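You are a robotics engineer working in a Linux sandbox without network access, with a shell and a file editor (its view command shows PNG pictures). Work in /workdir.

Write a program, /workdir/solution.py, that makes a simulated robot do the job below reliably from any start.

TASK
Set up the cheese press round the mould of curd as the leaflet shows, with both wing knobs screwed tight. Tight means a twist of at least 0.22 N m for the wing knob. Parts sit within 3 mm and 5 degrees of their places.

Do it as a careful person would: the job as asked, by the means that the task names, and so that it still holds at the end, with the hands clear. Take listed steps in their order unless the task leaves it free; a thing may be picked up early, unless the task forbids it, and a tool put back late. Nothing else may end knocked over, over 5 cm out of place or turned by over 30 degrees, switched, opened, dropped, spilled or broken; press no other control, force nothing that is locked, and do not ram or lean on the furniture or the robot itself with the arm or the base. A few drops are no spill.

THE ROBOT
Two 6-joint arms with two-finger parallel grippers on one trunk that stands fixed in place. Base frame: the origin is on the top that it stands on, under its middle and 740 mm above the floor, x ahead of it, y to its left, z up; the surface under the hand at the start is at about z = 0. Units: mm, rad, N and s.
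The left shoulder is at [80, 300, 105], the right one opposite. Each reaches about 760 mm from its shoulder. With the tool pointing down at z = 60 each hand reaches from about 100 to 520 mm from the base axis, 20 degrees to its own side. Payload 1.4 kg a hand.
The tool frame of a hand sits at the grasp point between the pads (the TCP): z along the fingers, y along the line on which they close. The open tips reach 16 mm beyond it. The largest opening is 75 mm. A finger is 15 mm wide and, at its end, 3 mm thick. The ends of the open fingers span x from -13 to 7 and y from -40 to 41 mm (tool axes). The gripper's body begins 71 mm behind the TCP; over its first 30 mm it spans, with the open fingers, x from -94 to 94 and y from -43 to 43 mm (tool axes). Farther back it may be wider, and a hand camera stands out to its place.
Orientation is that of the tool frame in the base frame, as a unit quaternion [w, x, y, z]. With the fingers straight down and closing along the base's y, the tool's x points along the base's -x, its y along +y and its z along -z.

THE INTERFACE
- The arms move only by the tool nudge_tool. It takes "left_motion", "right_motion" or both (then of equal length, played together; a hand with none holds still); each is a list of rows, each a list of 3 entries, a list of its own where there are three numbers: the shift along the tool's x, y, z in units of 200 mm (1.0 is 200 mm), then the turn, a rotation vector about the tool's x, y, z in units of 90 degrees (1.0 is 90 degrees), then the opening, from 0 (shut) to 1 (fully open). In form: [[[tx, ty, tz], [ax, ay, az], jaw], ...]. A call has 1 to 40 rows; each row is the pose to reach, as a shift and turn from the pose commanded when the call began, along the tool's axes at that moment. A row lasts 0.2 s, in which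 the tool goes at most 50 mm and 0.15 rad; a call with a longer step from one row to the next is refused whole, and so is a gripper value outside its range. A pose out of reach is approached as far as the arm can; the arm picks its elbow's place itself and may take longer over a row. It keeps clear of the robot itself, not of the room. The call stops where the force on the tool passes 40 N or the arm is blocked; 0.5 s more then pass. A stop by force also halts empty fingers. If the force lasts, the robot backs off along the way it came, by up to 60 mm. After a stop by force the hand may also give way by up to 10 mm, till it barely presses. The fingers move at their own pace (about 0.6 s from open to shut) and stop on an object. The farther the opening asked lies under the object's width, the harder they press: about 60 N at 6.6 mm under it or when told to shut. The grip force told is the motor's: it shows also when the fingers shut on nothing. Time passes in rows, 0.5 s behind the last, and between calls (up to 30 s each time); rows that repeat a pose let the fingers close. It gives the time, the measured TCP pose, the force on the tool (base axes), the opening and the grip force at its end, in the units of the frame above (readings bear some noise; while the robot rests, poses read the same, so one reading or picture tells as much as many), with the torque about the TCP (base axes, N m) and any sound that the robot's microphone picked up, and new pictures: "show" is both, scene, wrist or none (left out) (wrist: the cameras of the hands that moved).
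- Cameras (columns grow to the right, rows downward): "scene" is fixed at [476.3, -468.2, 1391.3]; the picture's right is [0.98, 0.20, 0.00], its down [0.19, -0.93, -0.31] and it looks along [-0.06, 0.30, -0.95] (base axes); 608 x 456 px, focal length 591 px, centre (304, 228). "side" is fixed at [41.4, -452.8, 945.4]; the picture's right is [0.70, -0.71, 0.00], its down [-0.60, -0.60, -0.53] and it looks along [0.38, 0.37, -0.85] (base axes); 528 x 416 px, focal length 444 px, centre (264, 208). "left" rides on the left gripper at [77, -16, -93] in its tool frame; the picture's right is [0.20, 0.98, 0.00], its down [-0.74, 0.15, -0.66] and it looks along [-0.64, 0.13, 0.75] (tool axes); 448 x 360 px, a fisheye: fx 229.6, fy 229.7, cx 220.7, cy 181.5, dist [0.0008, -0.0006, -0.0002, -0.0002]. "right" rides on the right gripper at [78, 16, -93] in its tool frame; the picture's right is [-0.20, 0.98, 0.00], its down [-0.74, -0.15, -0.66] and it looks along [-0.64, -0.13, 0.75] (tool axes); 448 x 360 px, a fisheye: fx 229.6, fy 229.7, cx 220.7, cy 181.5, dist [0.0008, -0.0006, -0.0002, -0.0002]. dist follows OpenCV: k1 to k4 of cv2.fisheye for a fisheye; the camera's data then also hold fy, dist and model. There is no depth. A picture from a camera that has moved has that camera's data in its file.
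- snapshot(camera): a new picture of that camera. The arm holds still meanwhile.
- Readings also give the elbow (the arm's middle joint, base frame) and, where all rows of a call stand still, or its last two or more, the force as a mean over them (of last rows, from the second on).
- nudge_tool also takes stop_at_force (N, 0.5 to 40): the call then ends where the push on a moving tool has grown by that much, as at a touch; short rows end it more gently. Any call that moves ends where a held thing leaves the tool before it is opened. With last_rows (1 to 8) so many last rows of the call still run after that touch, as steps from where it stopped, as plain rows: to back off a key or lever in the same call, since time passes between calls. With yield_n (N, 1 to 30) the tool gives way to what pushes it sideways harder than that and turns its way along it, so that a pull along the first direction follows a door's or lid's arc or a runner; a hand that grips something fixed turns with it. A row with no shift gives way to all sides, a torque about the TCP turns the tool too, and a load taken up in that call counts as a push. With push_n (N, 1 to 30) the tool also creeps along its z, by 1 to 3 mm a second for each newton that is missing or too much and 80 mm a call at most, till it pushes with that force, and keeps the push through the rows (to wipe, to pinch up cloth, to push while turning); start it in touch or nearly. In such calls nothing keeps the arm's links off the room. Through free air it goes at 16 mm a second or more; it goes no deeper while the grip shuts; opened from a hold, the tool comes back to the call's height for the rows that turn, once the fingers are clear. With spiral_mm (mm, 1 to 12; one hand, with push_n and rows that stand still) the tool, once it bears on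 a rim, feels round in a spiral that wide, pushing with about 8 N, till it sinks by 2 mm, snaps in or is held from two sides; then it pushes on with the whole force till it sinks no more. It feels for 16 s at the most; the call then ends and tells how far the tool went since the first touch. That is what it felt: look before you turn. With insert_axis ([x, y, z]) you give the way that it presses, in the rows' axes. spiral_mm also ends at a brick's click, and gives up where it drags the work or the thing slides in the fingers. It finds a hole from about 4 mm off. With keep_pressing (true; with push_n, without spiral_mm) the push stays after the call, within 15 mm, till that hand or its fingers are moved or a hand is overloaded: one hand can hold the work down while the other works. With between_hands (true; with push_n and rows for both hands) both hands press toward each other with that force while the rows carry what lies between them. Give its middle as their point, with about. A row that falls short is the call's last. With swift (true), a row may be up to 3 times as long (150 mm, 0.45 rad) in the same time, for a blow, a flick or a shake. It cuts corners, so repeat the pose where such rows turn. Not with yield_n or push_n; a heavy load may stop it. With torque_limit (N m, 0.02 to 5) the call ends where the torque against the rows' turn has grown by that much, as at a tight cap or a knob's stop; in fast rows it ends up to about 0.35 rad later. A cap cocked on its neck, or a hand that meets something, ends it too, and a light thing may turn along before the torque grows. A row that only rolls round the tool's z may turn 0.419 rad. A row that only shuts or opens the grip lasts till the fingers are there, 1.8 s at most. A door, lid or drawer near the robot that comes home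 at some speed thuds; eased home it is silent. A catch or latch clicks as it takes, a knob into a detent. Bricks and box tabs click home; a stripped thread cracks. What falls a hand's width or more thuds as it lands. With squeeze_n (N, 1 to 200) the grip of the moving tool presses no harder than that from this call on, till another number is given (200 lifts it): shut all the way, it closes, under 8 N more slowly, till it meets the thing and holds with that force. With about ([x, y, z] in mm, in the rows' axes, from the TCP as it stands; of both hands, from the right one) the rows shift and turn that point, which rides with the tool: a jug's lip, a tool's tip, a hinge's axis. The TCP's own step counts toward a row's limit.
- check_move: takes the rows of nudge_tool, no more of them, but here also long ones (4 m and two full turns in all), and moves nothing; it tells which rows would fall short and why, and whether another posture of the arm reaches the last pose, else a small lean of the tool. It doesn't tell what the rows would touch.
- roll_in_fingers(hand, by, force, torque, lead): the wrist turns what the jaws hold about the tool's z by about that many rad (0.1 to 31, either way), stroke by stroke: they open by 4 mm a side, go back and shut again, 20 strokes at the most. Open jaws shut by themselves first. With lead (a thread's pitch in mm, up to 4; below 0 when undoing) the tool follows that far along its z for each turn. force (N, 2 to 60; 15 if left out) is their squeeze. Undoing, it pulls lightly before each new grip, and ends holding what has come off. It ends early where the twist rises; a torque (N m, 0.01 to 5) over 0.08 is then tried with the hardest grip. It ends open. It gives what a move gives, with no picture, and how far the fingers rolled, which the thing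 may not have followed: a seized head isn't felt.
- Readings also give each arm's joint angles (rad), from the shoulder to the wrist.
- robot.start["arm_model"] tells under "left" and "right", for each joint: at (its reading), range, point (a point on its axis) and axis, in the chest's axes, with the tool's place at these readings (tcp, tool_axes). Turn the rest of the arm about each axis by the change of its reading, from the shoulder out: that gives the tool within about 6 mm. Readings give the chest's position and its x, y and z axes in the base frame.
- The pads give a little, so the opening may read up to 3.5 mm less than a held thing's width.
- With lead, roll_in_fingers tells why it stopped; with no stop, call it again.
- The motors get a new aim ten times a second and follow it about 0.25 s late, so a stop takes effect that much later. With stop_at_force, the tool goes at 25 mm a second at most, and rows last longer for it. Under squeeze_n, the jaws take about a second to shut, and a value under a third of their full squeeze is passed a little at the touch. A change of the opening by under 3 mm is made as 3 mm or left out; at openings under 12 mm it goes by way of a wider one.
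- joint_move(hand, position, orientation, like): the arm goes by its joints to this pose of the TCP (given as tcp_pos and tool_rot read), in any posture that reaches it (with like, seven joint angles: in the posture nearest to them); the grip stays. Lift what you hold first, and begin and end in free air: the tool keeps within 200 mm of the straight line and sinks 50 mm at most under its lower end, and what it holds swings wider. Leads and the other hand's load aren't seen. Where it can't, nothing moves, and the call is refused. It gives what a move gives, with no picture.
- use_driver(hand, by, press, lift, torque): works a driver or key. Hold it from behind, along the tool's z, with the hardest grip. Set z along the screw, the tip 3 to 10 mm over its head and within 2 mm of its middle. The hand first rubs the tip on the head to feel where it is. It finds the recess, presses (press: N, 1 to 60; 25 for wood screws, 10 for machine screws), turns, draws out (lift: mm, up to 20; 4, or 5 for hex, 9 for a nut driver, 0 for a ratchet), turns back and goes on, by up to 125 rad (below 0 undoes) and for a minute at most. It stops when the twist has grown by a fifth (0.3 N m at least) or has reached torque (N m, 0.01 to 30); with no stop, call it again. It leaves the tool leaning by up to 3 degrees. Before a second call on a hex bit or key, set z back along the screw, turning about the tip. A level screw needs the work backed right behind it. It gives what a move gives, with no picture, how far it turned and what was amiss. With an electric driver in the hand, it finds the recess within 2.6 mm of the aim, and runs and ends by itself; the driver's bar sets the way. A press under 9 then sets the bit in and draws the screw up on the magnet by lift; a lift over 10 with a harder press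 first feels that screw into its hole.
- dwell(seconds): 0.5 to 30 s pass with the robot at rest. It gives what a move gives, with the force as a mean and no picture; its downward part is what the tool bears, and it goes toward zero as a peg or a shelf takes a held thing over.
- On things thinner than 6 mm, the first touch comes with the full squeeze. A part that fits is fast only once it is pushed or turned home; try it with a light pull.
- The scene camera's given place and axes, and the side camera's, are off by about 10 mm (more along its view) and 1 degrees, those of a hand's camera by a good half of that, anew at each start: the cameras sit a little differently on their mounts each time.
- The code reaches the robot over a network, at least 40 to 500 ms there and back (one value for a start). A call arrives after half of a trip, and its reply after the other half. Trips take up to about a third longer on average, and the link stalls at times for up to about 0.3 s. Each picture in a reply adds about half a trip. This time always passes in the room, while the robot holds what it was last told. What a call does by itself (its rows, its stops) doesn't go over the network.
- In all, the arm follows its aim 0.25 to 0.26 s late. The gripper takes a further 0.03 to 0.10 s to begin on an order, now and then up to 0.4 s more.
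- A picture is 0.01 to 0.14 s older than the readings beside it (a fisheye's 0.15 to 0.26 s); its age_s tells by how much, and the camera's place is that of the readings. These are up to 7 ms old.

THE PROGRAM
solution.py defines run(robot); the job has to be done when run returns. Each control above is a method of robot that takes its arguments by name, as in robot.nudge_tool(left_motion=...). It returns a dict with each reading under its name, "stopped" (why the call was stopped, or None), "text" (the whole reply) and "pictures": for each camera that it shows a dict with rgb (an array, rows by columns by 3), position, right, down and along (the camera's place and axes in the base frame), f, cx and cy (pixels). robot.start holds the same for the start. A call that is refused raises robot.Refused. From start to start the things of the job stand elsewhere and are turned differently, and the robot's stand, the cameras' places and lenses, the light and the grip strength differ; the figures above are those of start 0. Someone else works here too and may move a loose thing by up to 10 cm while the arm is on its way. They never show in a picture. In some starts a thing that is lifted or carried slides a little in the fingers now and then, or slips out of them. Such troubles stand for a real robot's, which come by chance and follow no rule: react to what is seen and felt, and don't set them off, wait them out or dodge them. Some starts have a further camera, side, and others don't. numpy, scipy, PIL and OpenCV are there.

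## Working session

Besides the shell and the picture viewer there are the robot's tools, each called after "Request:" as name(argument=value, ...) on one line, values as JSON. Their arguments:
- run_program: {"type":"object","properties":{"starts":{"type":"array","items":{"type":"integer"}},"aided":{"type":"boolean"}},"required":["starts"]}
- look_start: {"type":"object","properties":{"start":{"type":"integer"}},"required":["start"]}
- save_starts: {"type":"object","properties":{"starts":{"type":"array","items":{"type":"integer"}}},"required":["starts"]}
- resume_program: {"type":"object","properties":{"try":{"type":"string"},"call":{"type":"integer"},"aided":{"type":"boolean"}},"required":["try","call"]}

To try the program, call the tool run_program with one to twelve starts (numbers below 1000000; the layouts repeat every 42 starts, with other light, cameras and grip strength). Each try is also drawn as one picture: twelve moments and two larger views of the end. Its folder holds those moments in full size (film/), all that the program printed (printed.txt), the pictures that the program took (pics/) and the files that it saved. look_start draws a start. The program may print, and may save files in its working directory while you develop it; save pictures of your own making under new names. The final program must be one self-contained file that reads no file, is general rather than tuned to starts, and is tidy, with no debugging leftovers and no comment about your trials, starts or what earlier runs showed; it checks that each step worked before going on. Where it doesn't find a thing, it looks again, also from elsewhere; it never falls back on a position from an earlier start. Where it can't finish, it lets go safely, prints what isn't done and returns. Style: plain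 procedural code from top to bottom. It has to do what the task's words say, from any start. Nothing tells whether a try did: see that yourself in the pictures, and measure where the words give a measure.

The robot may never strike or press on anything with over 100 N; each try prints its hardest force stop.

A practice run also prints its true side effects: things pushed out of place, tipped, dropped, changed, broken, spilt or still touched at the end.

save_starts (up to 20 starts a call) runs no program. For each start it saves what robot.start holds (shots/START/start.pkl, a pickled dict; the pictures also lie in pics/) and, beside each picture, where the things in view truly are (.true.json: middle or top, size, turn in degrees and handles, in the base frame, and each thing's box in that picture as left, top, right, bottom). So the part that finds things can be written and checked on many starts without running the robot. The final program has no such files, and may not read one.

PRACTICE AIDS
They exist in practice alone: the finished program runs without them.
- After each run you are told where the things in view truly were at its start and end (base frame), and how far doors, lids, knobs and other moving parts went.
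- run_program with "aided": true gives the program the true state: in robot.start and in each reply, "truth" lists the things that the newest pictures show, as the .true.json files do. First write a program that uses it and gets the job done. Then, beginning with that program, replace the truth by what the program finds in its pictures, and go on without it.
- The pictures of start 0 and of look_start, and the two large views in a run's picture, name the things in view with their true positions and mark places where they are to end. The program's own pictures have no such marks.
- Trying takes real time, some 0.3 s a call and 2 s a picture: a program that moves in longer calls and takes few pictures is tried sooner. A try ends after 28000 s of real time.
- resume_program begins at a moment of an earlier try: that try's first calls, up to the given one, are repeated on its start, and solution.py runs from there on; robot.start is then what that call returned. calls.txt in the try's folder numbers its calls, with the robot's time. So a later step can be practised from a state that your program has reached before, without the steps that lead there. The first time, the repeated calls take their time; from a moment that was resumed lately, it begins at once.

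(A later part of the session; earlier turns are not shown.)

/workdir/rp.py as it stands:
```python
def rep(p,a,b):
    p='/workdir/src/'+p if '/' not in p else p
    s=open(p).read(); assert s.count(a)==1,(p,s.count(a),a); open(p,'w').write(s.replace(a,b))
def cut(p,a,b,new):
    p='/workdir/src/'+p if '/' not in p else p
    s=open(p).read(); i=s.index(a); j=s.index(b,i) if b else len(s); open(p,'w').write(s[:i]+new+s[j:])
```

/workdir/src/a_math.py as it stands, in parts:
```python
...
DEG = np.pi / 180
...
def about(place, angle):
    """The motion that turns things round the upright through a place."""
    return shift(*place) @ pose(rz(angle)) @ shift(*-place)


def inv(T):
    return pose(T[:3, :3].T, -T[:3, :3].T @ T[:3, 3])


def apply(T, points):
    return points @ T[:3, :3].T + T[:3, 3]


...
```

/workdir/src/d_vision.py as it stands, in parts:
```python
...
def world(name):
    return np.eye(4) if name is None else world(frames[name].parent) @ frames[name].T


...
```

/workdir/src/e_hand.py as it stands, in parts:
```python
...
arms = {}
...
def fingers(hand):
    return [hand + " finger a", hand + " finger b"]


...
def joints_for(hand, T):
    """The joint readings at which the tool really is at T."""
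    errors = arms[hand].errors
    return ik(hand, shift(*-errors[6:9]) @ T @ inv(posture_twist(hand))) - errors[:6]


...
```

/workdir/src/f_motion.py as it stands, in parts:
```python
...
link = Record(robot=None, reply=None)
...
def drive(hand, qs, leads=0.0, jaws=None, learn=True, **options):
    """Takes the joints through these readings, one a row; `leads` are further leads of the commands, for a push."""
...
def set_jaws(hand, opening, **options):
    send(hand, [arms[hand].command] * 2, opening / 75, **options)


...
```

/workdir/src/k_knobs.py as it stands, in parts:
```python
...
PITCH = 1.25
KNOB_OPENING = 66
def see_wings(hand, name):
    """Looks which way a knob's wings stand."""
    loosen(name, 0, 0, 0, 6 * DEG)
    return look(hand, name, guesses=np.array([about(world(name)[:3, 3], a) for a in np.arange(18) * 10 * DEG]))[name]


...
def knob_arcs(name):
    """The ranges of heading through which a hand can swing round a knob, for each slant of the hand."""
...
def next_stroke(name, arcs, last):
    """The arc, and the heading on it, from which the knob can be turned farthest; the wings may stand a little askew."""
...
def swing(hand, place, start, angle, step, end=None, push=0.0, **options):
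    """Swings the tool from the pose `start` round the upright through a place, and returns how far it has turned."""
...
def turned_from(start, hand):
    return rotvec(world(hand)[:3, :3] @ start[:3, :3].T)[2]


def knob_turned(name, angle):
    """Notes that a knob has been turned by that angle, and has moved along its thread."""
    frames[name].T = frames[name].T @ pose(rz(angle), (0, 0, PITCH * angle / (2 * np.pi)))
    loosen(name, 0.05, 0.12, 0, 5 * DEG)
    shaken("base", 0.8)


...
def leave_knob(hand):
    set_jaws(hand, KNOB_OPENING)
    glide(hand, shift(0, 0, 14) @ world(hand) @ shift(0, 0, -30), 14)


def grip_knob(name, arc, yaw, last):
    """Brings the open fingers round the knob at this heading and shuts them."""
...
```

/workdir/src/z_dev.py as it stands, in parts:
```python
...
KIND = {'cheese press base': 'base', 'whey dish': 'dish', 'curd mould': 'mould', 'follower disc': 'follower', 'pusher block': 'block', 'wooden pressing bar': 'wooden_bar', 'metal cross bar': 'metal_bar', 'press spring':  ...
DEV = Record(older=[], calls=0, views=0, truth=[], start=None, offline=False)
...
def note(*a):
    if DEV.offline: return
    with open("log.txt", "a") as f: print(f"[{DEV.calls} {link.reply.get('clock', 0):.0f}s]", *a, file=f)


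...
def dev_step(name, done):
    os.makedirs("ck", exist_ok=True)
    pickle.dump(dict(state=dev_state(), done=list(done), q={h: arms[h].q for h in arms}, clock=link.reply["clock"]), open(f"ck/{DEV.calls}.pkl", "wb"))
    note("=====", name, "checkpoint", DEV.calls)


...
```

```bash
cd /workdir && cat src/k_knobs.py src/x_dev.py src/y_run.py src/z_dev.py build.py
```

```text
# ---------------------------------------------------------------- turning a knob
# The hand can't point down a rod, so it grips the knob at a slant, by the wing tips and by the hub in turn, and swings round it.

PITCH = 1.25
KNOB_OPENING = 66


def see_wings(hand, name):
    """Looks which way a knob's wings stand."""
    loosen(name, 0, 0, 0, 6 * DEG)
    return look(hand, name, guesses=np.array([about(world(name)[:3, 3], a) for a in np.arange(18) * 10 * DEG]))[name]


def arc_pose(name, arc, yaw):
    return pose(rz(yaw), world(name)[:3, 3]) @ arc.grip


def knob_arcs(name):
    """The ranges of heading through which a hand can swing round a knob, for each slant of the hand."""
    arcs, step, place = [], 4 * DEG, world(name)[:3, 3]
    slants = list(itertools.product(range(45, 91, 5), (0, -10, 10)))
    grips = np.array([grasp((0, 0, 17), 9, tilt, 0, roll=roll).T for tilt, roll in slants])
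    for hand in SIDE:
        yaws = heading(place - arm_foot(hand)) + step * np.arange(-17, 18)
        qs = joints_for(hand, np.array([pose(rz(yaw), place) for yaw in yaws]) @ grips[:, None])
        good = (joint_room(qs) > 0.08) & (np.abs(qs[..., 4] - np.pi / 2) < 1.36)
        if good.any():
            good[good] = clearance(hand, qs[good], wary_balls(hand, KNOB_OPENING), [name], other_arm=False, limit=5) > 2.5
        for grip, (tilt, roll), row in zip(grips, slants, good):
            ends = np.flatnonzero(np.diff(np.r_[0, row, 0])).reshape(-1, 2)
            arcs += [Record(hand=hand, grip=grip, low=yaws[i], high=yaws[j - 1], cost=(0.8 * abs(roll) + 0.1 * abs(tilt - 58)) * DEG)
                     for i, j in ends if j - i > 5]
    return arcs


def next_stroke(name, arcs, last):
    """The arc, and the heading on it, from which the knob can be turned farthest; the wings may stand a little askew."""
    wings, best = heading(world(name)[:3, 0]), (-np.inf, None, None)
    for arc, askew in itertools.product(arcs, np.array([0, 5, -5, 10, -10, 15]) * DEG):
        yaw = arc.high - (arc.high - wings + askew) % (np.pi / 2)
        change = 0 if last is None or last is arc else 22 * DEG if arc.hand == last.hand else 50 * DEG
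        score = min(yaw - arc.low, 95 * DEG) - arc.cost - change - 1.2 * abs(askew)
        if yaw - arc.low > 7 * DEG and score > best[0]:
            best = score, arc, yaw
    if best[1] is None:
        raise Setback(f"no hand gets at the wings of the {name}")
    return best[1:]


def swing(hand, place, start, angle, step, end=None, push=0.0, **options):
    """Swings the tool from the pose `start` round the upright through a place, and returns how far it has turned."""
    end = start if end is None else about(place, -angle) @ end
    qs = joints_for(hand, np.array([about(place, t * angle) @ blend(start, end, t) for t in eased(max(abs(angle), 2.5 * step), step)]))
    if joint_room(qs).min() < -0.02:
        raise Setback(f"the {hand} arm can't reach that far")
    drive(hand, qs, np.array([give(hand, q, -push * UP, apply(inv(start), place)) for q in qs]), learn=False, **options)
    return turned_from(start, hand)


def turned_from(start, hand):
    return rotvec(world(hand)[:3, :3] @ start[:3, :3].T)[2]


def knob_turned(name, angle):
    """Notes that a knob has been turned by that angle, and has moved along its thread."""
    frames[name].T = frames[name].T @ pose(rz(angle), (0, 0, PITCH * angle / (2 * np.pi)))
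    loosen(name, 0.05, 0.12, 0, 5 * DEG)
    shaken("base", 0.8)


def room_to_swing(hand, name, place, angle):
    """How much of this swing round a place the hand can make from where it is."""
    angles = np.linspace(0, angle, 11)[1:]
    qs = joints_for(hand, np.array([about(place, a) @ world(hand) for a in angles]))
    good = joint_room(qs) > 0.02
    good[good] = clearance(hand, qs[good], wary_balls(hand, arms[hand].gap + 10), [name]) > 2
    return angle * good.cumprod().mean()


def start_thread(hand, name, seat):
    """Sets the held knob on its rod and turns it, with a light push, so that the thread takes it."""
    lower_into(hand, name, seat)
    place = seat_pose(seat, np.eye(4))[:3, 3]
    if room_to_swing(hand, name, place, -30 * DEG) > -20 * DEG:
        swing(hand, place, world(hand), room_to_swing(hand, name, place, 20 * DEG), 4 * DEG)
    turned = swing(hand, place, world(hand), min(room_to_swing(hand, name, place, -40 * DEG), -8 * DEG), 4 * DEG, push=2.5)
    note("thread started by", round(turned / DEG))  #D
    yaw = heading((world(name) @ inv(seat_pose(seat, np.eye(4))))[:3, 0])
    let_go(hand, 62, "base")
    rest_at(name, seat_pose(seat, pose(rz(yaw))), 0.5, "base", 1.5, 1 * DEG)
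    shaken("base", 1.5)
    see_wings(hand, name)
    note("placed", name, (inv(world("base")) @ world(name))[:3, 3])  #D


def leave_knob(hand):
    set_jaws(hand, KNOB_OPENING)
    glide(hand, shift(0, 0, 14) @ world(hand) @ shift(0, 0, -30), 14)


def grip_knob(name, arc, yaw, last):
    """Brings the open fingers round the knob at this heading and shuts them."""
    hand, arm = arc.hand, arms[arc.hand]
    if last is arc:
        end = arc_pose(name, arc, yaw)
        swing(hand, world(name)[:3, 3], world(hand), rotvec(end[:3, :3] @ world(hand)[:3, :3].T)[2], 8 * DEG, end)
    else:
        if last:
            leave_knob(last.hand)
        park(OTHER[hand])
        travel(hand, shift(0, 0, 14) @ arc_pose(name, arc, yaw) @ shift(0, 0, -24), KNOB_OPENING)
        sight(hand, name)
        glide(hand, arc_pose(name, arc, yaw), 8)
    sight(hand, name)
    settle(hand, arc_pose(name, arc, yaw), 1.2, tries=2)
    set_jaws(hand, 0)
    by_tips = abs(world(hand)[:3, 1] @ world(name)[:3, 0]) > 0.7
    note("grip", name, hand, "tips" if by_tips else "hub", round(arm.gap, 1), "swing", round(wrap(yaw - heading(world(name)[:3, 3] - arm_foot(hand))) / DEG), "len", round((yaw - arc.low) / DEG), "tilt", round(np.degrees(np.arccos(-arc.grip[2, 2]))), "roll", round(arc.grip[2, 1] / DEG), "askew", round(wrap(heading(world(name)[:3, 0]) - yaw, np.pi / 2) / DEG), "z", round((inv(world("base")) @ world(name))[2, 3], 2)); knob_truth(name)  #D
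    return 42 < arm.gap < 52 if by_tips else 3 < arm.gap < 21


# While a knob runs freely, the shut fingertips bat it round by half a turn at a time: across its near side and along its
# left side. The points are ahead of, left of and above the knob's foot.
FINGERTIP = np.array([0.0, 0.0, 16.0])
BAT = np.array([(-7, -30, 38), (-7, -30, 16), (-11, -21, 16), (-17, -9, 16), (-18, 2, 16), (-13, 12, 16), (-4, 16.5, 16), (8, 16, 16),
                (16, 13.5, 16), (22, 11.5, 16), (19, 15, 38), (-7, -30, 38)], float)


def bat_poses(name, R, points):
    """Tool poses, turned as R, with the fingertips at these points by the knob."""
    T = np.tile(pose(R), (len(points), 1, 1))
    T[:, :3, 3] = world(name)[:3, 3] + points @ rz(heading(R[:, 2])).T - R @ FINGERTIP
    return T


def batting_stance(name):
    """The hand, and the turn of it, that can best bat a knob."""
    best = (np.inf, None, None)
    for hand in SIDE:
        ways = np.array(list(itertools.product(range(-45, 46, 15), range(40, 81, 5), range(-60, 61, 15))))
        turned = [rz(heading(world(name)[:3, 3] - arm_foot(hand)) + a) @ ry(-tilt) @ DOWN @ rz(roll) for a, tilt, roll in ways * DEG]
        qs = joints_for(hand, np.array([bat_poses(name, R, BAT) for R in turned]))
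        room = joint_room(qs).min(1)
        cost = np.where(room > 0.06, 0.1 / np.maximum(room, 0.06) + ((ways * DEG) ** 2).sum(1), np.inf)
        for k in np.argsort(cost)[:120]:
            if cost[k] < best[0]:
                near = clearance(hand, qs[k], wary_balls(hand, 0), [name], other_arm=False, limit=13).min()
                best = min(best, (cost[k] + 1.5 - 0.12 * near if near > 4 else np.inf, hand, turned[k]), key=lambda item: item[0])
    if best[1] is None:
        raise Setback(f"no hand gets at the {name}")
    return best[1:]


def bat(hand, name, R):
    """Bats the knob once, from above it to above it."""
    corners = np.array([world(hand), *bat_poses(name, R, BAT)])
    rows = np.r_[0, np.cumsum([way_length(A, B) / (6 if 2 <= k <= 9 else 9) + 1e-6 for k, (A, B) in enumerate(zip(corners, corners[1:]))])]
    at = np.r_[np.arange(1, rows[-1]), rows[-1], rows[-1]]
    drive(hand, np.column_stack([np.interp(at, rows, q) for q in joints_for(hand, corners).T]), learn=False)


def knob_truth(tag):
    for t in DEV.truth:
        if KIND[t["name"]] == "base" or (KIND[t["name"]] == "knob" and t["centre"][2] > 100):
            note("   ", tag, KIND[t["name"]], t["centre"], t["foot_top_z"], t["yaw"], t["tilt"])


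def dev_knob(name, done):
    hand, R = batting_stance(name); note(hand, R[:, 2], R[2, 1])
    park(OTHER[hand])
    travel(hand, bat_poses(name, R, BAT[:1])[0], 0)
    see_wings(hand, name)
    arm = arms[hand]
    for T, p in list(zip(bat_poses(name, R, BAT), BAT))[:9]:
        drive(hand, straight(hand, world(hand), T, 6), learn=False)
        if p[1] > -15: see_wings(hand, name)
        note(p, rz(heading(R[:, 2])).T @ (apply(world(hand), FINGERTIP) - apply(T, FINGERTIP)), link.reply[hand + "_contact_force"], [(t["centre"], t["yaw"], t["tilt"]) for t in DEV.truth if KIND[t["name"]] in ("knob", "base")])
    return
    for k in range(16):
        bat(hand, name, R)
        loosen(name, 0.05, 0.5, 0, 0); shaken("base", 0.8); frames[name].T = frames[name].T @ shift(0, 0, -0.4)
        see_wings(hand, name)
        wing = wrap(heading(R[:, 2]) - heading(world(name)[:3, 0]) - 100 * DEG, np.pi) + 100 * DEG
        note("bat to", round(wing / DEG), "z", round((inv(world("base")) @ world(name))[2, 3], 2), "off", apply(world(hand), FINGERTIP) - apply(bat_poses(name, R, BAT[:1])[0], FINGERTIP), [(t["centre"], t["yaw"]) for t in DEV.truth if KIND[t["name"]] in ("knob", "base")])
        if wing < 120 * DEG: break
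    glide(hand, shift(0, 0, 15) @ world(hand))
    dev_step(name, done)


# ---------------------------------------------------------------- the job

def seat_of(name):
    kind, d = name.split()[0], Record(**D)
    x = ROD_X * (1 if name.endswith("1") else -1)
    if kind == "dish":
        return make_seat(kind, "base", d.ringz + 3, "base", d.bh)
    if kind == "mould":
        return make_seat(kind, "dish", 10, "dish", 4)
    if kind == "follower":
        return make_seat(kind, "mould", d.mh, "mould", d.curd, drops=(0, 4, 8))
    if kind == "block":
        return make_seat(kind, "follower", d.fph, "follower", d.fbh)
    if kind == "wooden_bar":
        return make_seat(kind, "base", d.rodtop, "block", d.kh, drops=(0, 4, 12, 25, 40))
    if kind == "spring":
        return make_seat(kind, "base", d.rodtop, "wooden_bar", d.wh, x, drops=(0, 10, 25, 40))
    if kind == "metal_bar":
        return make_seat(kind, "base", d.rodtop, "spring 1", d.sh, drops=(0, 6, 12))
    if kind == "washer":
        return make_seat(kind, "base", d.rodtop, "metal_bar", d.mz, x, drops=(4, 8, 12))
    if kind == "knob":
        return make_seat(kind, "base", d.rodtop, "base", d.rodtop - 2.5, x)
    return make_seat(kind, "metal_bar", d.mz, "wooden_bar", d.wh, drops=(0, 10, 20))


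ORDER = ["dish", "mould", "follower", "block", "wooden_bar", "spring 1", "spring 2", "metal_bar", "washer 1", "washer 2", "knob 1", "knob 2", "pin"]


def run(robot):
    link.robot = robot
    done = dev_start(robot)  #D
    for name in ORDER:
        if name in done: continue  #D
        dev_step(name, done)  #D
        if name.startswith("knob") and world(name)[2, 3] > 150: return dev_knob(name, done)  #D
        for attempt in range(4):
            try:
                seat = seat_of(name)
                hand = fetch(name, seat)
                (start_thread if name.startswith("knob") else place)(hand, name, seat)
                break
            except Setback as why:
                print(name, why); note("SETBACK", why)
                for h, arm in arms.items():
                    if arm.held and arm.gap > arm.held_gap - 3: return
                    if arm.held: let_go(h, 60)
                dev_find(name)
        else:
            return
        done.append(name)
        dev_truth(name)  #D


# ---------------------------------------------------------------- development only
import glob, os, pickle, sys, time
sys.path.insert(0, "/workdir")
np.set_printoptions(precision=2, suppress=True, linewidth=170, floatmode="maxprec")
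KIND = {'cheese press base': 'base', 'whey dish': 'dish', 'curd mould': 'mould', 'follower disc': 'follower', 'pusher block': 'block', 'wooden pressing bar': 'wooden_bar', 'metal cross bar': 'metal_bar', 'press spring': 'spring', 'nylon washer': 'washer', 'wing knob': 'knob', 'gauge pin': 'pin', 'peg board': 'board', 'bar rest': 'rest', 'leaflet': 'leaflet'}
DEV = Record(older=[], calls=0, views=0, truth=[], start=None, offline=False)


class Counting:
    def __init__(self, robot): self.robot = robot
    def __getattr__(self, key):
        f = getattr(self.robot, key)
        if not callable(f): return f
        def call(**kw):
            r = f(**kw); DEV.calls += 1
            if key == "snapshot" and r.get("truth"): DEV.older = (DEV.truth + DEV.older)[:60]; DEV.truth = r["truth"]
            return r
        return call


def note(*a):
    if DEV.offline: return
    with open("log.txt", "a") as f: print(f"[{DEV.calls} {link.reply.get('clock', 0):.0f}s]", *a, file=f)


def truth_pose(t):
    k = KIND[t['name']]; c = np.array(t['centre']); yaw = t['yaw'] * DEG
    if t['tilt'] > 60:
        return shift(c[0], c[1], 0) @ pose(rz(yaw)) @ RESTING[k][-1]
    T = pose(rz(yaw), [c[0], c[1], t['foot_top_z'][0]])
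    if k == 'wooden_bar' and t['tilt'] > 2:
        to = rz(-yaw) @ (np.array([260, 130 if c[1] > -50 else -130, 0]) - c)
        if t['tilt'] > 15: return pose(rz(yaw) @ rx(np.sign((rz(-yaw) @ [1, 0, 0])[1]) * t['tilt'] * DEG), c) @ shift(0, 0, -9.1)
        return pose(rz(yaw) @ ry(-np.sign(to[0]) * t['tilt'] * DEG), c) @ shift(0, 0, -9.1)
    return T @ shift(0, 8, 0) if k == 'dish' else T


def draw(view, names, s=2, rgb=None, crop=None, gamma=0.8, colours={}):
    im = (np.clip((view.rgb if rgb is None else rgb) / 255., 0, 1) ** gamma * 255).astype(np.uint8)[..., ::-1]
    im = cv2.resize(im, None, fx=s, fy=s, interpolation=cv2.INTER_CUBIC)
    for n in names:
        e = outline(view, n, 3.5)
        if len(e.points) < 1: continue
        for p in linearise(e)[0]: cv2.circle(im, tuple(((p + 0.5) * s * 16 - 8).astype(int)), 10 if s < 3 else 16, colours.get(n, (0, 255, 0)), -1, cv2.LINE_AA, 4)
    if crop is not None:
        c, r = crop; x0, y0 = int((c[0] - r) * s), int((c[1] - r) * s); w = int(2 * r * s)
        im = cv2.copyMakeBorder(im, w, w, w, w, 0)[y0 + w:y0 + 2 * w, x0 + w:x0 + 2 * w]
    return im[::-1, ::-1].copy() if view.fisheye else im


def dev_state():
    return dict(frames=frames, arms=arms, cov=belief.cov, calls=DEV.calls, views=DEV.views, extra={k: v for k, v in vars(link).items() if k not in ("robot", "reply")})


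def load_state(s):
    frames.clear(); frames.update(s["frames"]); arms.clear(); arms.update(s["arms"]); belief.cov = s["cov"]
    DEV.calls, DEV.views = s["calls"], s["views"]; vars(link).update(s.get("extra", {}))


def trace_view(view, found, wanted):
    if DEV.offline: return
    DEV.views += 1; os.makedirs("dbg", exist_ok=True); tag = f"dbg/{DEV.views:03d}_{view.camera.split()[0]}"
    s = dev_state(); s["cov"] = s["cov"].astype(np.float32)
    pickle.dump(dict(state=s, picture={**view.picture, "rgb": cv2.imencode(".png", view.picture["rgb"])[1]}, camera=view.camera, found=found, truth=DEV.truth), open(tag + ".pkl", "wb"))
    low = {n: round(a, 2) for n, a in found.items() if a < 0.4 or n in wanted}
    note("look", DEV.views, view.camera.split()[0], len(found), low)


def dev_truth(name):
    for t in DEV.truth:
        if KIND[t["name"]] in (frames[name].kind, "base"):
            note("  truth", KIND[t["name"]], t["centre"], t["foot_top_z"], t["yaw"], t["tilt"])
    note("  mine", world(name)[:3, 3], "base", world("base")[:3, 3], round(heading(world("base")[:3, 0]) / DEG, 1))


def dev_step(name, done):
    os.makedirs("ck", exist_ok=True)
    pickle.dump(dict(state=dev_state(), done=list(done), q={h: arms[h].q for h in arms}, clock=link.reply["clock"]), open(f"ck/{DEV.calls}.pkl", "wb"))
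    note("=====", name, "checkpoint", DEV.calls)


def dev_start(robot):
    link.robot = Counting(robot); link.reply = robot.start
    if robot.start["clock"] > 0.5:
        best = None
        for f in glob.glob("/workdir/runs/*/ck/*.pkl"):
            if os.path.dirname(os.path.dirname(f)) != open("/workdir/resume.txt").read().strip(): continue
            c = pickle.load(open(f, "rb")); d = sum(np.abs(c["q"][h] - read_joints(robot.start, h)).sum() for h in SIDE) + 1e-4 * abs(c["clock"] - robot.start["clock"])
            if best is None or d < best[0]: best = d, c, f
        load_state(best[1]["state"]); print("resumed", best[2], best[0]); take_readings(robot.start)
        return best[1]["done"]
    for hand in SIDE:
        add_hand(hand, read_joints(robot.start, hand), robot.start[hand + "_finger_gap"])
    import truth
    centre = [t for t in robot.start["truth"] if t["name"].startswith("cheese")][0]["centre"]
    known = [t for s in truth.starts() if any(t["centre"] == centre for t in truth.truth(s)) for t in truth.truth(s)]
    listed = []
    for t in robot.start["truth"] + known:
        if not any(o["name"] == t["name"] and norm(np.array(o["centre"]) - t["centre"]) < 8 for o in listed): listed.append(t)
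    for t in listed:
        k = KIND[t["name"]]; n = k if k not in ("spring", "washer", "knob") else f"{k} {1 + sum(x.startswith(k) for x in frames)}"
        if n not in frames: rest_at(n, truth_pose(t), 3)
    if "rest" not in frames:
        m, w = world("metal_bar"), world("wooden_bar")
        rest_at("rest", shift(0, 0, -14) @ m @ shift(0, 33 * np.sign((inv(m) @ w)[1, 3]), 0), 4)
    note(things())
    for hand in SIDE:
        look(hand)
    return []


def dev_find(name):
    for h in SIDE: park(h)
    take_view("scene")
    k = frames[name].kind
    ts = [t for t in DEV.truth + DEV.older if KIND[t["name"]] == k and not any(frames[o].kind == k and o != name and norm(apply(world(o), MODELS[k].middle) - t["centre"]) < 10 for o in things())]
    if ts:
        rest_at(name, truth_pose(ts[0]), 3); note("refound", name, ts[0]["centre"], ts[0]["tilt"])


def dev_move(hand, was, part):
    arm = arms[hand]
    if np.abs(part[-1][0] - arm.q).max() > 7 * DEG: note("LAG", (part[-1][0] - arm.q) / DEG, link.reply["text"][:300].replace("\n", " "))
    with open("moves.pkl", "ab") as f:
        pickle.dump(dict(hand=hand, call=DEV.calls, q0=was[0], c0=was[1], rows=np.array([c for c, _ in part]), q=arm.q, held=arm.held, load=load_give(hand, arm.q), stopped=link.reply["stopped"], force=link.reply[hand + "_contact_force"], torque=link.reply[hand + "_torque"]), f)


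def dev_rel(name):
    ts = {KIND[t["name"]]: t for t in sorted(DEV.truth, key=lambda t: -norm(np.array(t["centre"]) - world(name)[:3, 3]))}
    k = frames[name].kind
    if k in ts and "base" in ts:
        mine = apply(world(name), MODELS[k].middle) - world("base")[:3, 3]; true = np.array(ts[k]["centre"]) - [*ts["base"]["centre"][:2], 0]
        note("   belief - truth", (mine - true).round(0))
#!/usr/bin/env python3
import sys,glob,re
mode=sys.argv[1] if len(sys.argv)>1 else 'dev'
text=''
for f in sorted(glob.glob('/workdir/src/[a-z]_*.py')):
    if mode=='final' and f.endswith('_dev.py'): continue
    text+=open(f).read()
if mode=='final': text=''.join(l for l in text.splitlines(True) if not l.rstrip().endswith('#D'))
else: text='import os\nos.environ["OMP_NUM_THREADS"]=os.environ["OPENBLAS_NUM_THREADS"]="1"\n'+text
compile(text,'solution.py','exec')
open('/workdir/solution.py','w').write(text); print(mode,text.count('\n'),'lines')
```

```bash
cd /workdir && cat t9.py plantest.py lg dev.py dv.py show.py rp.py; ls runs | tail -20
```

```text
from plantest import *
def cover(k):
    arcs=knob_arcs(k); T0=frames[k].T; L=[]
    for a in range(0,90,5):
        frames[k].T=T0@pose(rz(a*DEG))
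        try: arc,yaw=next_stroke(k,arcs,None); L.append(min(yaw-arc.low,95*DEG)/DEG)
        except Setback: L.append(0)
    frames[k].T=T0
    return f"{min(L):.0f}/{max([(a.high-a.low)/DEG for a in arcs],default=0):.0f}"
if __name__=='__main__':
  for s in map(int,sys.argv[1:]):
    setup(s); B=world('base'); foot=min((arm_foot(h) for h in SIDE),key=lambda f:norm(f-B[:3,3])); way=unit((foot-B[:3,3])*[1,1,0]); skew=wrap(heading(B[:3,0])-heading(way),np.pi)
    out=[f"{s} r{norm(foot-B[:3,3]):.0f} skew{skew/DEG:.0f}"]; start={n:world(n) for n in things() if n!='base'}
    for drag,turn in((0,0),(40,0),(0,24),(40,24),(40,-24)):
        T=shift(*way*drag)@B@pose(rz(np.sign(skew)*turn*DEG)); rest_at('base',T,1)
        pts=apply(T,np.array([(x,y,12.) for x in np.linspace(-125,125,26) for y in np.linspace(-75,75,16)]))
        gaps={n:min(solid_distance(so,apply(inv(W),pts)).min() for so in MODELS[frames[n].kind].solids) for n,W in start.items()}; n=min(gaps,key=gaps.get)
        for name in ORDER[:12]:
            rest_at(name,seat_pose(seat_of(name),np.eye(4),213 if name.startswith('knob') else None),1)
        far=max(('knob 1','knob 2'),key=lambda k:norm(world(k)[:3,3]-foot))
        out.append(f"{cover(far)}"+(f"({n[:5]} {gaps[n]:.0f})" if gaps[n]<12 else ''))
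    print(' | '.join(out),flush=True)
from dev import *
import truth
# offline: plan every step of a layout, assuming that each one works
def setup(s):
    clear(); st=truth.load(s); link.reply=st
    for h in SIDE: add_hand(h,ik(h,PARKED[h]),75)
    for t in truth.truth(s):
        k=KIND[t['name']]; n=k if k not in("spring","washer","knob") else f"{k} {1+sum(x.startswith(k) for x in frames)}"
        T=truth_pose(t)
        if n not in frames: rest_at(n,T,1)
    if 'rest' not in frames and 'metal_bar' in frames and 'wooden_bar' in frames:
        m,w=world('metal_bar'),world('wooden_bar'); rest_at('rest',shift(0,0,-14)@m@shift(0,33*np.sign((inv(m)@w)[1,3]),0),1)
if __name__=='__main__':
  for s in map(int,sys.argv[1:]):
    setup(s); out=[]; t0=time.process_time()
    B=world('base'); DRAG,TURN=float(os.environ.get('DRAG',0)),float(os.environ.get('TURN',0))
    foot=min((arm_foot(h) for h in SIDE),key=lambda f:norm(f-B[:3,3])); way=unit((foot-B[:3,3])*[1,1,0]); skew=wrap(heading(B[:3,0])-heading(way),np.pi)
    out.append(f"r{norm(foot-B[:3,3]):.0f} skew{skew/DEG:.0f}")
    rest_at('base',shift(*way*DRAG)@B@pose(rz(np.sign(skew)*TURN*DEG)),1)
    for name in ORDER:
        seat=seat_of(name)
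        if name not in frames: rest_at(name,seat_pose(seat,np.eye(4)),1); out.append(name+' ?'); continue
        p=plan_transfer(name,seat); txt=''
        for _ in range(3):
          if p.spot is not None:
            txt+=f'{p.hand[0]}{">^"[int(p.spot[2,3]>50)]}'; rest_at(name,p.spot,1); p=plan_transfer(name,seat)
        c,w,d=place_costs(p.hand,name,seat,p.grasp.T[None],[p.grasp.width])
        out.append(f"{name[:2]+name[-1]} {txt}{p.hand[0]}{'S' if abs(p.grasp.T[2,1])>.9 else round(np.degrees(np.arccos(-p.grasp.T[2,2])))}/{p.cost:.1f}"+(f"d{d[0]:.0f}" if d[0] else ''))
        rest_at(name,seat_pose(seat,turns(24)[0] if name.startswith(('washer','spring')) else seat.ways[w[0]]),1)
    print(s,' '.join(out),f'{time.process_time()-t0:.0f}s',flush=True)
#!/bin/bash
# lg RUN [from-pattern] : compact log
sed -n "/${2:-.}/,\$p" runs/$1/log.txt | cut -d' ' -f1,3- | tr -s ' ' | sed 's/\.0\b//g' | cut -c1-${W:-170}
import sys,glob,pickle,json,time,os
sys.path.insert(0,'/workdir')
_files=[f for f in sorted(glob.glob('/workdir/src/[a-z]_*.py'))]
for _f in _files: exec(compile(open(_f).read(),_f,'exec'))
from mont import mont
np.set_printoptions(precision=2,suppress=True,linewidth=170)
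def all_truth(s,extra=()):
    import truth as tr
    out=tr.truth(s%42 if s!=60 else 60)
    for t in extra:
        if not any(o['name']==t['name'] and np.linalg.norm(np.array(o['centre'])-t['centre'])<3 for o in out): out.append(t)
    return out
def clear():
    frames.clear(); arms.clear(); belief.cov=np.zeros((0,0))
def put_truth(things,sig=(0.4,0.2,0.1*DEG,0.4*DEG)):
    names=[]
    for t in things:
        k=KIND[t['name']]
        if k not in MODELS or 3<t['tilt']<60: continue
        n=k if k not in('spring','washer','knob') else f"{k} {1+sum(x.startswith(k) for x in names)}"
        if n in names: continue
        put(n,truth_pose(t),sig,None,k); names.append(n)
    return names
def read_q(r,h):
    w,x,y,z=r[h+'_tool_rot']; T=pose(Rotation.from_quat([x,y,z,w]).as_matrix(),r[h+'_tcp_pos']); return ik(h,T)
def campose(p): 
    U,_,V=np.linalg.svd(np.array([p['right'],p['down'],p['along']]).T); return pose(U@V,p['position'])
DEV.offline=True
def load_look(f):
    d=pickle.load(open(f,'rb')); load_state(d['state']); belief.cov=belief.cov.astype(float)
    p=dict(d['picture']); p['rgb']=cv2.imdecode(p['rgb'],1); v=make_view(d['camera'],p); v.picture=p
    return v,d
from dev import *
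def who(hand,q=None,balls=None):
    q=arms[hand].q if q is None else q; balls=hand_balls(hand,arms[hand].gap) if balls is None else balls
    out={}; allt=things()
    for tag,b in(('hand',balls),('links',np.array([[0,0,-120.,-500]]))):
        base=clearance(hand,q[None],b,allt,other_arm=False)[0]; out[tag]=base
        for n in allt:
            v=clearance(hand,q[None],b,[m for m in allt if m!=n],other_arm=False)[0]
            if v<base: out[tag+':'+n]=v
    return {k:round(float(v),1) for k,v in out.items() if v<30}
def looks(run,ids):
    for i in ids:
        for f in glob.glob(f'runs/{run}*/dbg/{i:03d}_*.pkl'): yield (i,*load_look(f))
def tru(d,k): return [(t['centre'],t['yaw'],t['tilt']) for t in d['truth'] if KIND[t['name']]==k]
from dev import *
# show.py run ids [scale] [cols] [raw]
run=glob.glob(f'runs/{sys.argv[1]}*')[0]; ids=[]
for a in sys.argv[2].split(','): ids+=list(range(int(a.split('-')[0]),int(a.split('-')[-1])+1))
sc=float(sys.argv[3]) if len(sys.argv)>3 else 1.3; cols=int(sys.argv[4]) if len(sys.argv)>4 else 3; ims=[]
for i in ids:
    f=glob.glob(f'{run}/dbg/{i:03d}_*.pkl')
    if not f: continue
    v,d=load_look(f[0]); names=[n for n,fr in frames.items() if fr.kind and fr.kind!='palm'] if len(sys.argv)<6 else []
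    im=draw(v,names,sc,v.picture['rgb'],colours={n:(0,0,255) for n,a in d['found'].items() if a<SEEN}); cv2.putText(im,os.path.basename(f[0])[:-4],(3,14),0,.5,(0,255,255)); ims.append(im)
mont(ims,cols,'v/a.png')
def rep(p,a,b):
    p='/workdir/src/'+p if '/' not in p else p
    s=open(p).read(); assert s.count(a)==1,(p,s.count(a),a); open(p,'w').write(s.replace(a,b))
def cut(p,a,b,new):
    p='/workdir/src/'+p if '/' not in p else p
    s=open(p).read(); i=s.index(a); j=s.index(b,i) if b else len(s); open(p,'w').write(s[:i]+new+s[j:])
018_start4
019_start4
020_start4
021_start4
022_start4
023_start4
024_start4
025_start4
026_start4
027_start4
028_start4
029_start4
030_start1
030_start10
030_start28
030_start38
031_start1
032_start1
033_start4
034_start4
```

```bash
cd /workdir && cp src/k_knobs.py v/k_knobs_bat.py && python3 - <<'EOF'
from rp import *
cut('k_knobs.py','# While a knob runs freely',None,'''def height_on_base(name):
    return (inv(world("base")) @ world(name))[2, 3]


def stroke(name, arc, angle, step):
    """Swings the gripped knob clockwise and opens the fingers. Returns the angle, and whether the twist has stopped it."""
    hand, start, tight = arc.hand, world(arc.hand), False
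    try:
        swing(hand, world(name)[:3, 3], start, -angle, step, torque_limit=TWIST)
    except Setback as why:
        note("stop", why)  #D
        tight = True
    turned = -turned_from(start, hand)
    note("turned", round(turned / DEG), "of", round(angle / DEG), link.reply[hand + "_torque"], link.reply[hand + "_contact_force"])  #D
    drive(hand, [arms[hand].q], learn=False)
    set_jaws(hand, KNOB_OPENING)
    knob_turned(name, -turned)
    return turned, tight


def run_down(name):
    """Turns a knob down its rod till it touches its washer."""
    arcs, last = knob_arcs(name), None
    for _ in range(120):
        way = (height_on_base(name) - KNOB_SEAT) / PITCH * 2 * np.pi
        if way < 100 * DEG:
            break
        arc, yaw = next_stroke(name, arcs, last)
        gripped, last = grip_knob(name, arc, yaw, last), arc
        if not gripped:
            set_jaws(arc.hand, KNOB_OPENING)
            see_wings(arc.hand, name)
        elif stroke(name, arc, min(yaw - arc.low, 100 * DEG), 6 * DEG)[1]:
            break
    if last:
        leave_knob(last.hand)
''')
rep('k_knobs.py','KNOB_OPENING = 66\n','KNOB_OPENING = 66\nKNOB_SEAT = 213.0\nTWIST = 0.3\n')
open('src/x_dev.py','w').write('''

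def knob_truth(tag):
    note("   ", [(KIND[t["name"]][:2], t["centre"], t["foot_top_z"][0], t["yaw"], t["tilt"]) for t in DEV.truth if KIND[t["name"]] in ("base", "metal_bar") or (KIND[t["name"]] == "knob" and t["centre"][2] > 100)])


def dev_knob(name, done):
    run_down(name)
    dev_step(name, done)
    arcs, last = knob_arcs(name), None
    for _ in range(12):
        arc, yaw = next_stroke(name, arcs, last)
        gripped, last = grip_knob(name, arc, yaw, last), arc
        hand, start, place = arc.hand, world(arc.hand), world(name)[:3, 3]
        if not gripped: set_jaws(hand, KNOB_OPENING); see_wings(hand, name); continue
        n = int((yaw - arc.low) / (6 * DEG)); high = 0
        for k in range(n):
            qs = joints_for(hand, np.array([about(place, -(k + t) * 6 * DEG) @ start for t in (0.25, 0.5, 0.75, 1)]))
            drive(hand, qs, learn=False)
            r = link.reply; tq = np.array(r[hand + "_torque"]); f = np.array(r[hand + "_contact_force"])
            note("  ", (k + 1) * 6, round(-turned_from(start, hand) / DEG, 1), tq, f, (apply(world(hand) @ inv(start), place) - place).round(1), r["text"][-80:].replace("\\n", " ") if "crack" in r["text"] else "")
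            if (k + 1) * 6 + turned_from(start, hand) / DEG > 5: high = 1; break
        turned = turned_from(start, hand)
        drive(hand, [arms[hand].q], learn=False)
        set_jaws(hand, KNOB_OPENING); knob_turned(name, turned)
        if high: break
    see_wings(hand, name); knob_truth(name)
    leave_knob(hand)
    dev_step(name, done)
''')
EOF
./build.py dev && echo /workdir/runs/027_start4 > resume.txt; ls runs/027_start4/ck; ls runs/027_start4; tail -5 runs/027_start4/log.txt
```

```text
dev 1986 lines
595.pkl
596.pkl
636.pkl
687.pkl
calls.txt
ck
dbg
film
film.png
log.txt
pics
printed.txt
solution.py
[687 1143s]     b base [546.0, 171.0, 112.0] [0.0, 224.0] 174.0 0
[687 1143s]     b knob [452.0, 182.0, 225.0] [213.0, 237.0] 29.0 0
[687 1143s]     b knob [640.0, 160.0, 229.0] [217.0, 241.0] 4.0 0
[687 1143s] bat 0 from -39 to 62 z 218.88 gap 5.15
[687 1143s] ===== knob 2 checkpoint 687
```

Request:
resume_program(try="027_start4", call=687, aided=true)

```text
start 4: the program crashed; ended at 1143 s after 0 calls; force stops 0; side effects: none; picture: runs/035_start4/film.png
truly, at the start (base frame, mm): cheese press base middle [549.0, 174.0, 112.0], turned 176.0 degrees; whey dish middle [269.0, 391.0, 11.0], turned -16.0 degrees; curd mould middle [108.0, -139.0, 36.0], turned 45.0 degrees; follower disc middle [377.0, -104.0, 23.0], turned 28.0 degrees; pusher block middle [441.0, 33.0, 13.0], turned 0.0 degrees; wooden pressing bar middle [248.0, 87.0, 24.0], turned -83.0 degrees; gauge pin middle [456.0, 354.0, 53.0], turned -90.0 degrees; press spring middle [395.0, 363.0, 29.0], turned -23.0 degrees; press spring middle [520.0, 436.0, 19.0], turned 107.0 degrees; metal cross bar middle [313.0, 94.0, 19.0], turned -83.0 degrees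; nylon washer middle [399.0, 503.0, 23.0], turned -90.0 degrees; nylon washer middle [399.0, 453.0, 23.0], turned -90.0 degrees; wing knob middle [127.0, 30.0, 10.0], turned 57.0 degrees; wing knob middle [403.0, -303.0, 10.0], turned 147.0 degrees; leaflet middle [638.0, -222.0, 133.0], turned -84.0 degrees; peg board middle [427.0, 429.0, 18.0], turned -90.0 degrees
truly, at the end (base frame, mm): cheese press base middle [546.0, 171.0, 112.0], turned 174.0 degrees; whey dish middle [545.0, 163.0, 41.0], turned -7.0 degrees; curd mould middle [546.0, 171.0, 70.0], turned 97.0 degrees; follower disc middle [545.0, 172.0, 101.0], turned -7.0 degrees; pusher block middle [546.0, 172.0, 128.0], turned 38.0 degrees; wooden pressing bar middle [546.0, 171.0, 150.0], turned -6.0 degrees; gauge pin middle [456.0, 354.0, 53.0], turned -90.0 degrees; press spring middle [451.0, 182.0, 179.0], turned -47.0 degrees; press spring middle [640.0, 160.0, 179.0], turned 83.0 degrees; metal cross bar middle [545.0, 171.0, 203.0], turned -6.0 degrees; nylon washer middle [452.0, 182.0, 210.0], turned -120.0 degrees; nylon washer middle [641.0, 160.0, 210.0], turned -148.0 degrees; wing knob middle [452.0, 182.0, 225.0], turned 29.0 degrees; wing knob middle [640.0, 160.0, 229.0], turned 4.0 degrees; peg board middle [428.0, 429.0, 18.0], turned -90.0 degrees; bar rest middle [280.0, 90.0, 7.0], turned -83.0 degrees
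resumed /workdir/runs/027_start4/ck/687.pkl 0.017053399566669465
Traceback (most recent call last):
  File "solution.py", line 1835, in run
    if name.startswith("knob") and world(name)[2, 3] > 150: return dev_knob(name, done)  #D
                                                                   ~~~~~~~~^^^^^^^^^^^^
  File "solution.py", line 1776, in dev_knob
    run_down(name)
    ~~~~~~~~^^^^^^
  File "solution.py", line 1760, in run_down
    arc, yaw = next_stroke(name, arcs, last)
               ~~~~~~~~~~~^^^^^^^^^^^^^^^^^^
  File "solution.py", line 1657, in next_stroke
    raise Setback(f"no hand gets at the wings of the {name}")
<run_path>.Setback: no hand gets at the wings of the knob 2
```

```bash
cd /workdir && sed -i 's/^    run_down(name)$/    name = "knob 1"/; s/for _ in range(12):/for _ in range(36):/' src/x_dev.py && ./build.py dev
```

```text
dev 1986 lines
```

Request:
resume_program(try="027_start4", call=687, aided=true)

```text
start 4: the program ran to its end; ended at 1575 s after 273 calls; force stops 0; side effects: none; picture: runs/036_start4/film.png
truly, at the start (base frame, mm): cheese press base middle [549.0, 174.0, 112.0], turned 176.0 degrees; whey dish middle [269.0, 391.0, 11.0], turned -16.0 degrees; curd mould middle [108.0, -139.0, 36.0], turned 45.0 degrees; follower disc middle [377.0, -104.0, 23.0], turned 28.0 degrees; pusher block middle [441.0, 33.0, 13.0], turned 0.0 degrees; wooden pressing bar middle [248.0, 87.0, 24.0], turned -83.0 degrees; gauge pin middle [456.0, 354.0, 53.0], turned -90.0 degrees; press spring middle [395.0, 363.0, 29.0], turned -23.0 degrees; press spring middle [520.0, 436.0, 19.0], turned 107.0 degrees; metal cross bar middle [313.0, 94.0, 19.0], turned -83.0 degrees; nylon washer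 middle [399.0, 503.0, 23.0], turned -90.0 degrees; nylon washer middle [399.0, 453.0, 23.0], turned -90.0 degrees; wing knob middle [127.0, 30.0, 10.0], turned 57.0 degrees; wing knob middle [403.0, -303.0, 10.0], turned 147.0 degrees; leaflet middle [638.0, -222.0, 133.0], turned -84.0 degrees; peg board middle [427.0, 429.0, 18.0], turned -90.0 degrees
truly, at the end (base frame, mm): cheese press base middle [545.0, 181.0, 112.0], turned 166.0 degrees; whey dish middle [544.0, 173.0, 40.0], turned -14.0 degrees; curd mould middle [546.0, 181.0, 70.0], turned 90.0 degrees; follower disc middle [546.0, 181.0, 101.0], turned -14.0 degrees; pusher block middle [546.0, 181.0, 128.0], turned 30.0 degrees; wooden pressing bar middle [546.0, 181.0, 151.0], turned -13.0 degrees; gauge pin middle [456.0, 354.0, 53.0], turned -90.0 degrees; press spring middle [453.0, 203.0, 175.0], turned -54.0 degrees; press spring middle [637.0, 158.0, 183.0], turned 76.0 degrees; metal cross bar middle [544.0, 180.0, 203.0], turned -14.0 degrees; nylon washer middle [452.0, 202.0, 207.0], turned -139.0 degrees; nylon washer middle [636.0, 158.0, 214.0], turned -156.0 degrees; wing knob middle [453.0, 203.0, 222.0], turned 23.0 degrees; wing knob middle [637.0, 158.0, 229.0], turned -3.0 degrees; bar rest middle [280.0, 90.0, 7.0], turned -83.0 degrees; peg board middle [428.0, 429.0, 18.0], turned -90.0 degrees
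resumed /workdir/runs/027_start4/ck/687.pkl 0.009619231735156187
```

```bash
cd /workdir; grep -c . runs/036_start4/log.txt; grep "grip " runs/036_start4/log.txt | cut -c1-120 | tail -22; tail -45 runs/036_start4/log.txt | cut -c1-190
```

```text
232
[694 1157s] grip knob 1 left hub 17.8 swing 43 len 106 tilt 60 roll 0 askew 0 z 215.38
[716 1192s] grip knob 1 left tips 47.5 swing 31 len 95 tilt 60 roll 0 askew 9 z 215.11
[737 1226s] grip knob 1 left hub 17.8 swing 41 len 104 tilt 60 roll 0 askew -7 z 215.01
[761 1263s] grip knob 1 left tips 47.2 swing 22 len 86 tilt 60 roll 0 askew 6 z 214.82
[781 1295s] grip knob 1 left hub 17.8 swing 35 len 99 tilt 60 roll 0 askew 1 z 214.64
[803 1329s] grip knob 1 left tips 47.2 swing 30 len 94 tilt 60 roll 0 askew -5 z 214.49
[824 1362s] grip knob 1 left hub 17.8 swing 26 len 89 tilt 60 roll 0 askew 4 z 214.25
[844 1394s] grip knob 1 left tips 47.5 swing 37 len 101 tilt 60 roll 0 askew -6 z 214.29
[865 1428s] grip knob 1 left hub 17.8 swing 26 len 89 tilt 60 roll 0 askew 2 z 214.09
[886 1460s] grip knob 1 left tips 47.2 swing 35 len 98 tilt 60 roll 0 askew 5 z 214.1
[909 1496s] grip knob 1 left hub 17.8 swing 34 len 98 tilt 60 roll 0 askew -1 z 213.82
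[931 1531s] grip knob 1 left tips 47.5 swing 28 len 92 tilt 60 roll 0 askew -5 z 213.96
[953 1565s] grip knob 1 left hub 19.1 swing 25 len 89 tilt 60 roll 0 askew 23 z 213.79
[906 1492s] look 196 left 9 {'base': 0.25, 'knob 1': 0.37}
[909 1496s] grip knob 1 left hub 17.8 swing 34 len 98 tilt 60 roll 0 askew -1 z 213.82
[909 1496s]     [('ba', [546.0, 171.0, 112.0], 0.0, 174.0, 0), ('me', [545.0, 171.0, 203.0], 194.0, -6.0, 2), ('kn', [451.0, 181.0, 222.0], 210.0, -161.0, 0), ('kn', [640.0, 160.0, 229.0], 2
[910 1498s]    6 5.5 [0.04 0.05 0.13] [ 1.3 -2.4  0.3] [-0.1  0.2 -0. ] 
[911 1499s]    12 11.7 [ 0.04 -0.05  0.1 ] [ 0.  -1.8  1. ] [-1.   0.3 -0.3] 
[912 1501s]    18 17.5 [-0.06 -0.07  0.12] [-1.  -0.3  1.3] [-1.5  0.3 -0.3] 
[913 1502s]    24 23.6 [-0.02  0.02  0.13] [-0.5 -1.2  0.4] [-2.   0.1 -0.5] 
[914 1504s]    30 29.4 [-0.07  0.07  0.11] [-0.9 -1.5  2.9] [-2.5  0.4 -0.6] 
[915 1505s]    36 35.3 [-0.09 -0.01  0.14] [-5.6  1.  -0.1] [-2.6  0.4 -0.7] 
[916 1507s]    42 41.5 [-0.06 -0.07  0.15] [-3.9 -1.1  0. ] [-3.   0.7 -1.3] 
[917 1508s]    48 47.3 [-0.08  0.05  0.15] [-3.4  0.4 -0.3] [-3.6  0.9 -1.4] 
[918 1510s]    54 53.2 [0.05 0.05 0.14] [-2.9  0.4  0.2] [-4.   1.2 -1.6] 
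[919 1511s]    60 59.1 [0.04 0.02 0.18] [-4.   0.4 -0.1] [-4.1  1.9 -1.7] 
[920 1513s]    66 65.3 [ 0.   -0.03  0.14] [-3.5 -0.4  0.8] [-4.5  2.2 -1.9] 
[921 1514s]    72 71.3 [0.14 0.01 0.12] [-4.6 -0.2 -0.1] [-4.4  2.6 -2.2] 
[922 1516s]    78 77.0 [ 0.1  -0.04  0.18] [-4.2 -0.1  0.8] [-4.7  2.8 -2.4] 
[923 1517s]    84 83.0 [ 0.18 -0.02  0.13] [-4.  -1.2 -0.3] [-5.   3.3 -2.4] 
[924 1519s]    90 88.9 [ 0.17 -0.05  0.15] [-3.5 -0.2 -0.5] [-5.   3.5 -2.5] 
[925 1520s]    96 95.0 [ 0.12 -0.15  0.15] [-4.9 -0.6 -0.2] [-5.   4.1 -2.9] 
[929 1528s] look 197 left 9 {'base': 0.35, 'knob 1': 0.49}
[931 1531s] grip knob 1 left tips 47.5 swing 28 len 92 tilt 60 roll 0 askew -5 z 213.96
[931 1531s]     [('ba', [546.0, 171.0, 112.0], 0.0, 174.0, 0), ('me', [545.0, 170.0, 203.0], 194.0, -6.0, 2), ('kn', [451.0, 181.0, 222.0], 210.0, 107.0, 0), ('kn', [640.0, 160.0, 229.0], 21
[932 1533s]    6 5.3 [0.04 0.04 0.12] [ 1.8 -1.3  0.8] [ 0.2  2.2 -0.4] 
[933 1534s]    12 11.1 [-0.04  0.06  0.2 ] [ 0.6 -0.7  0.6] [ 0.1  2.4 -0.5] 
[934 1536s]    18 17.0 [-0.01  0.03  0.18] [-0.9 -1.8  0.8] [-0.2  2.4 -0.7] 
[935 1537s]    24 23.4 [0.09 0.19 0.19] [ 2.1 -1.3  1.7] [-0.4  2.5 -0.8] 
[936 1538s]    30 28.8 [-0.05 -0.02  0.24] [-0.2 -1.4  0.3] [-0.6  2.7 -1.2] 
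[937 1540s]    36 34.9 [-0.03  0.04  0.2 ] [-2.4 -0.3  0.2] [-1.   2.9 -1.4] 
[938 1542s]    42 40.7 [0.02 0.1  0.2 ] [-2.2 -0.4  0.6] [-1.2  3.1 -1.6] 
[939 1543s]    48 46.9 [-0.01 -0.05  0.19] [-2.7  1.  -0.6] [-1.5  3.4 -1.9] 
[940 1544s]    54 53.0 [0.12 0.08 0.19] [-2.4 -0.6 -0.6] [-1.7  3.7 -2.3] 
[941 1546s]    60 58.8 [-0.05 -0.09  0.2 ] [-4.  -0.9 -0.2] [-1.9  3.9 -2.4] 
[942 1548s]    66 64.8 [ 0.02 -0.07  0.25] [-4.   0.  -0.7] [-1.8  4.2 -2.4] 
[943 1549s]    72 70.7 [ 0.07 -0.07  0.18] [-3.3 -0.1 -0.7] [-1.8  4.4 -2.7] 
[944 1550s]    78 76.9 [ 0.08 -0.12  0.21] [-4.  -0.4 -0.6] [-1.7  4.5 -3. ] 
[945 1552s]    84 81.3 [ 0.3  -0.34  1.07] [-4.4 -2.5 -0.7] [-1.5  9.9 -3.1] 
[946 1554s]    90 87.8 [ 0.25 -0.2   0.69] [-5.8 -0.5  0.5] [-1.6  8.6 -3.2] 
[950 1560s] look 198 left 9 {'base': 0.32, 'knob 1': 0.36}
[953 1565s] grip knob 1 left hub 19.1 swing 25 len 89 tilt 60 roll 0 askew 23 z 213.79
[953 1565s]     [('ba', [546.0, 174.0, 112.0], 0.0, 172.0, 0), ('me', [545.0, 174.0, 203.0], 194.0, -8.0, 2), ('kn', [452.0, 188.0, 222.0], 210.0, 29.0, 0), ('kn', [640.0, 160.0, 229.0], 217
[954 1567s]    6 2.0 [0.28 0.41 1.27] [ 0.  -5.3  3. ] [-0.4  7.9 -0.1] 
[955 1568s]    12 5.4 [0.17 0.13 1.38] [-1.1 -3.7  2.1] [ 0.2 16.6 -0.1] 
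[958 1570s] look 199 left 9 {'base': 0.08, 'wooden_bar': 0.09, 'spring 1': 0.13, 'washer 1': 0.37, 'knob 2': 0.18, 'knob 1': 0.22}
[958 1570s]     [('ba', [545.0, 181.0, 112.0], 0.0, 166.0, 0), ('me', [544.0, 180.0, 203.0], 194.0, -14.0, 2), ('kn', [453.0, 203.0, 222.0], 210.0, 23.0, 0), ('kn', [637.0, 158.0, 229.0], 21
[960 1574s] ===== knob 1 checkpoint 960
```

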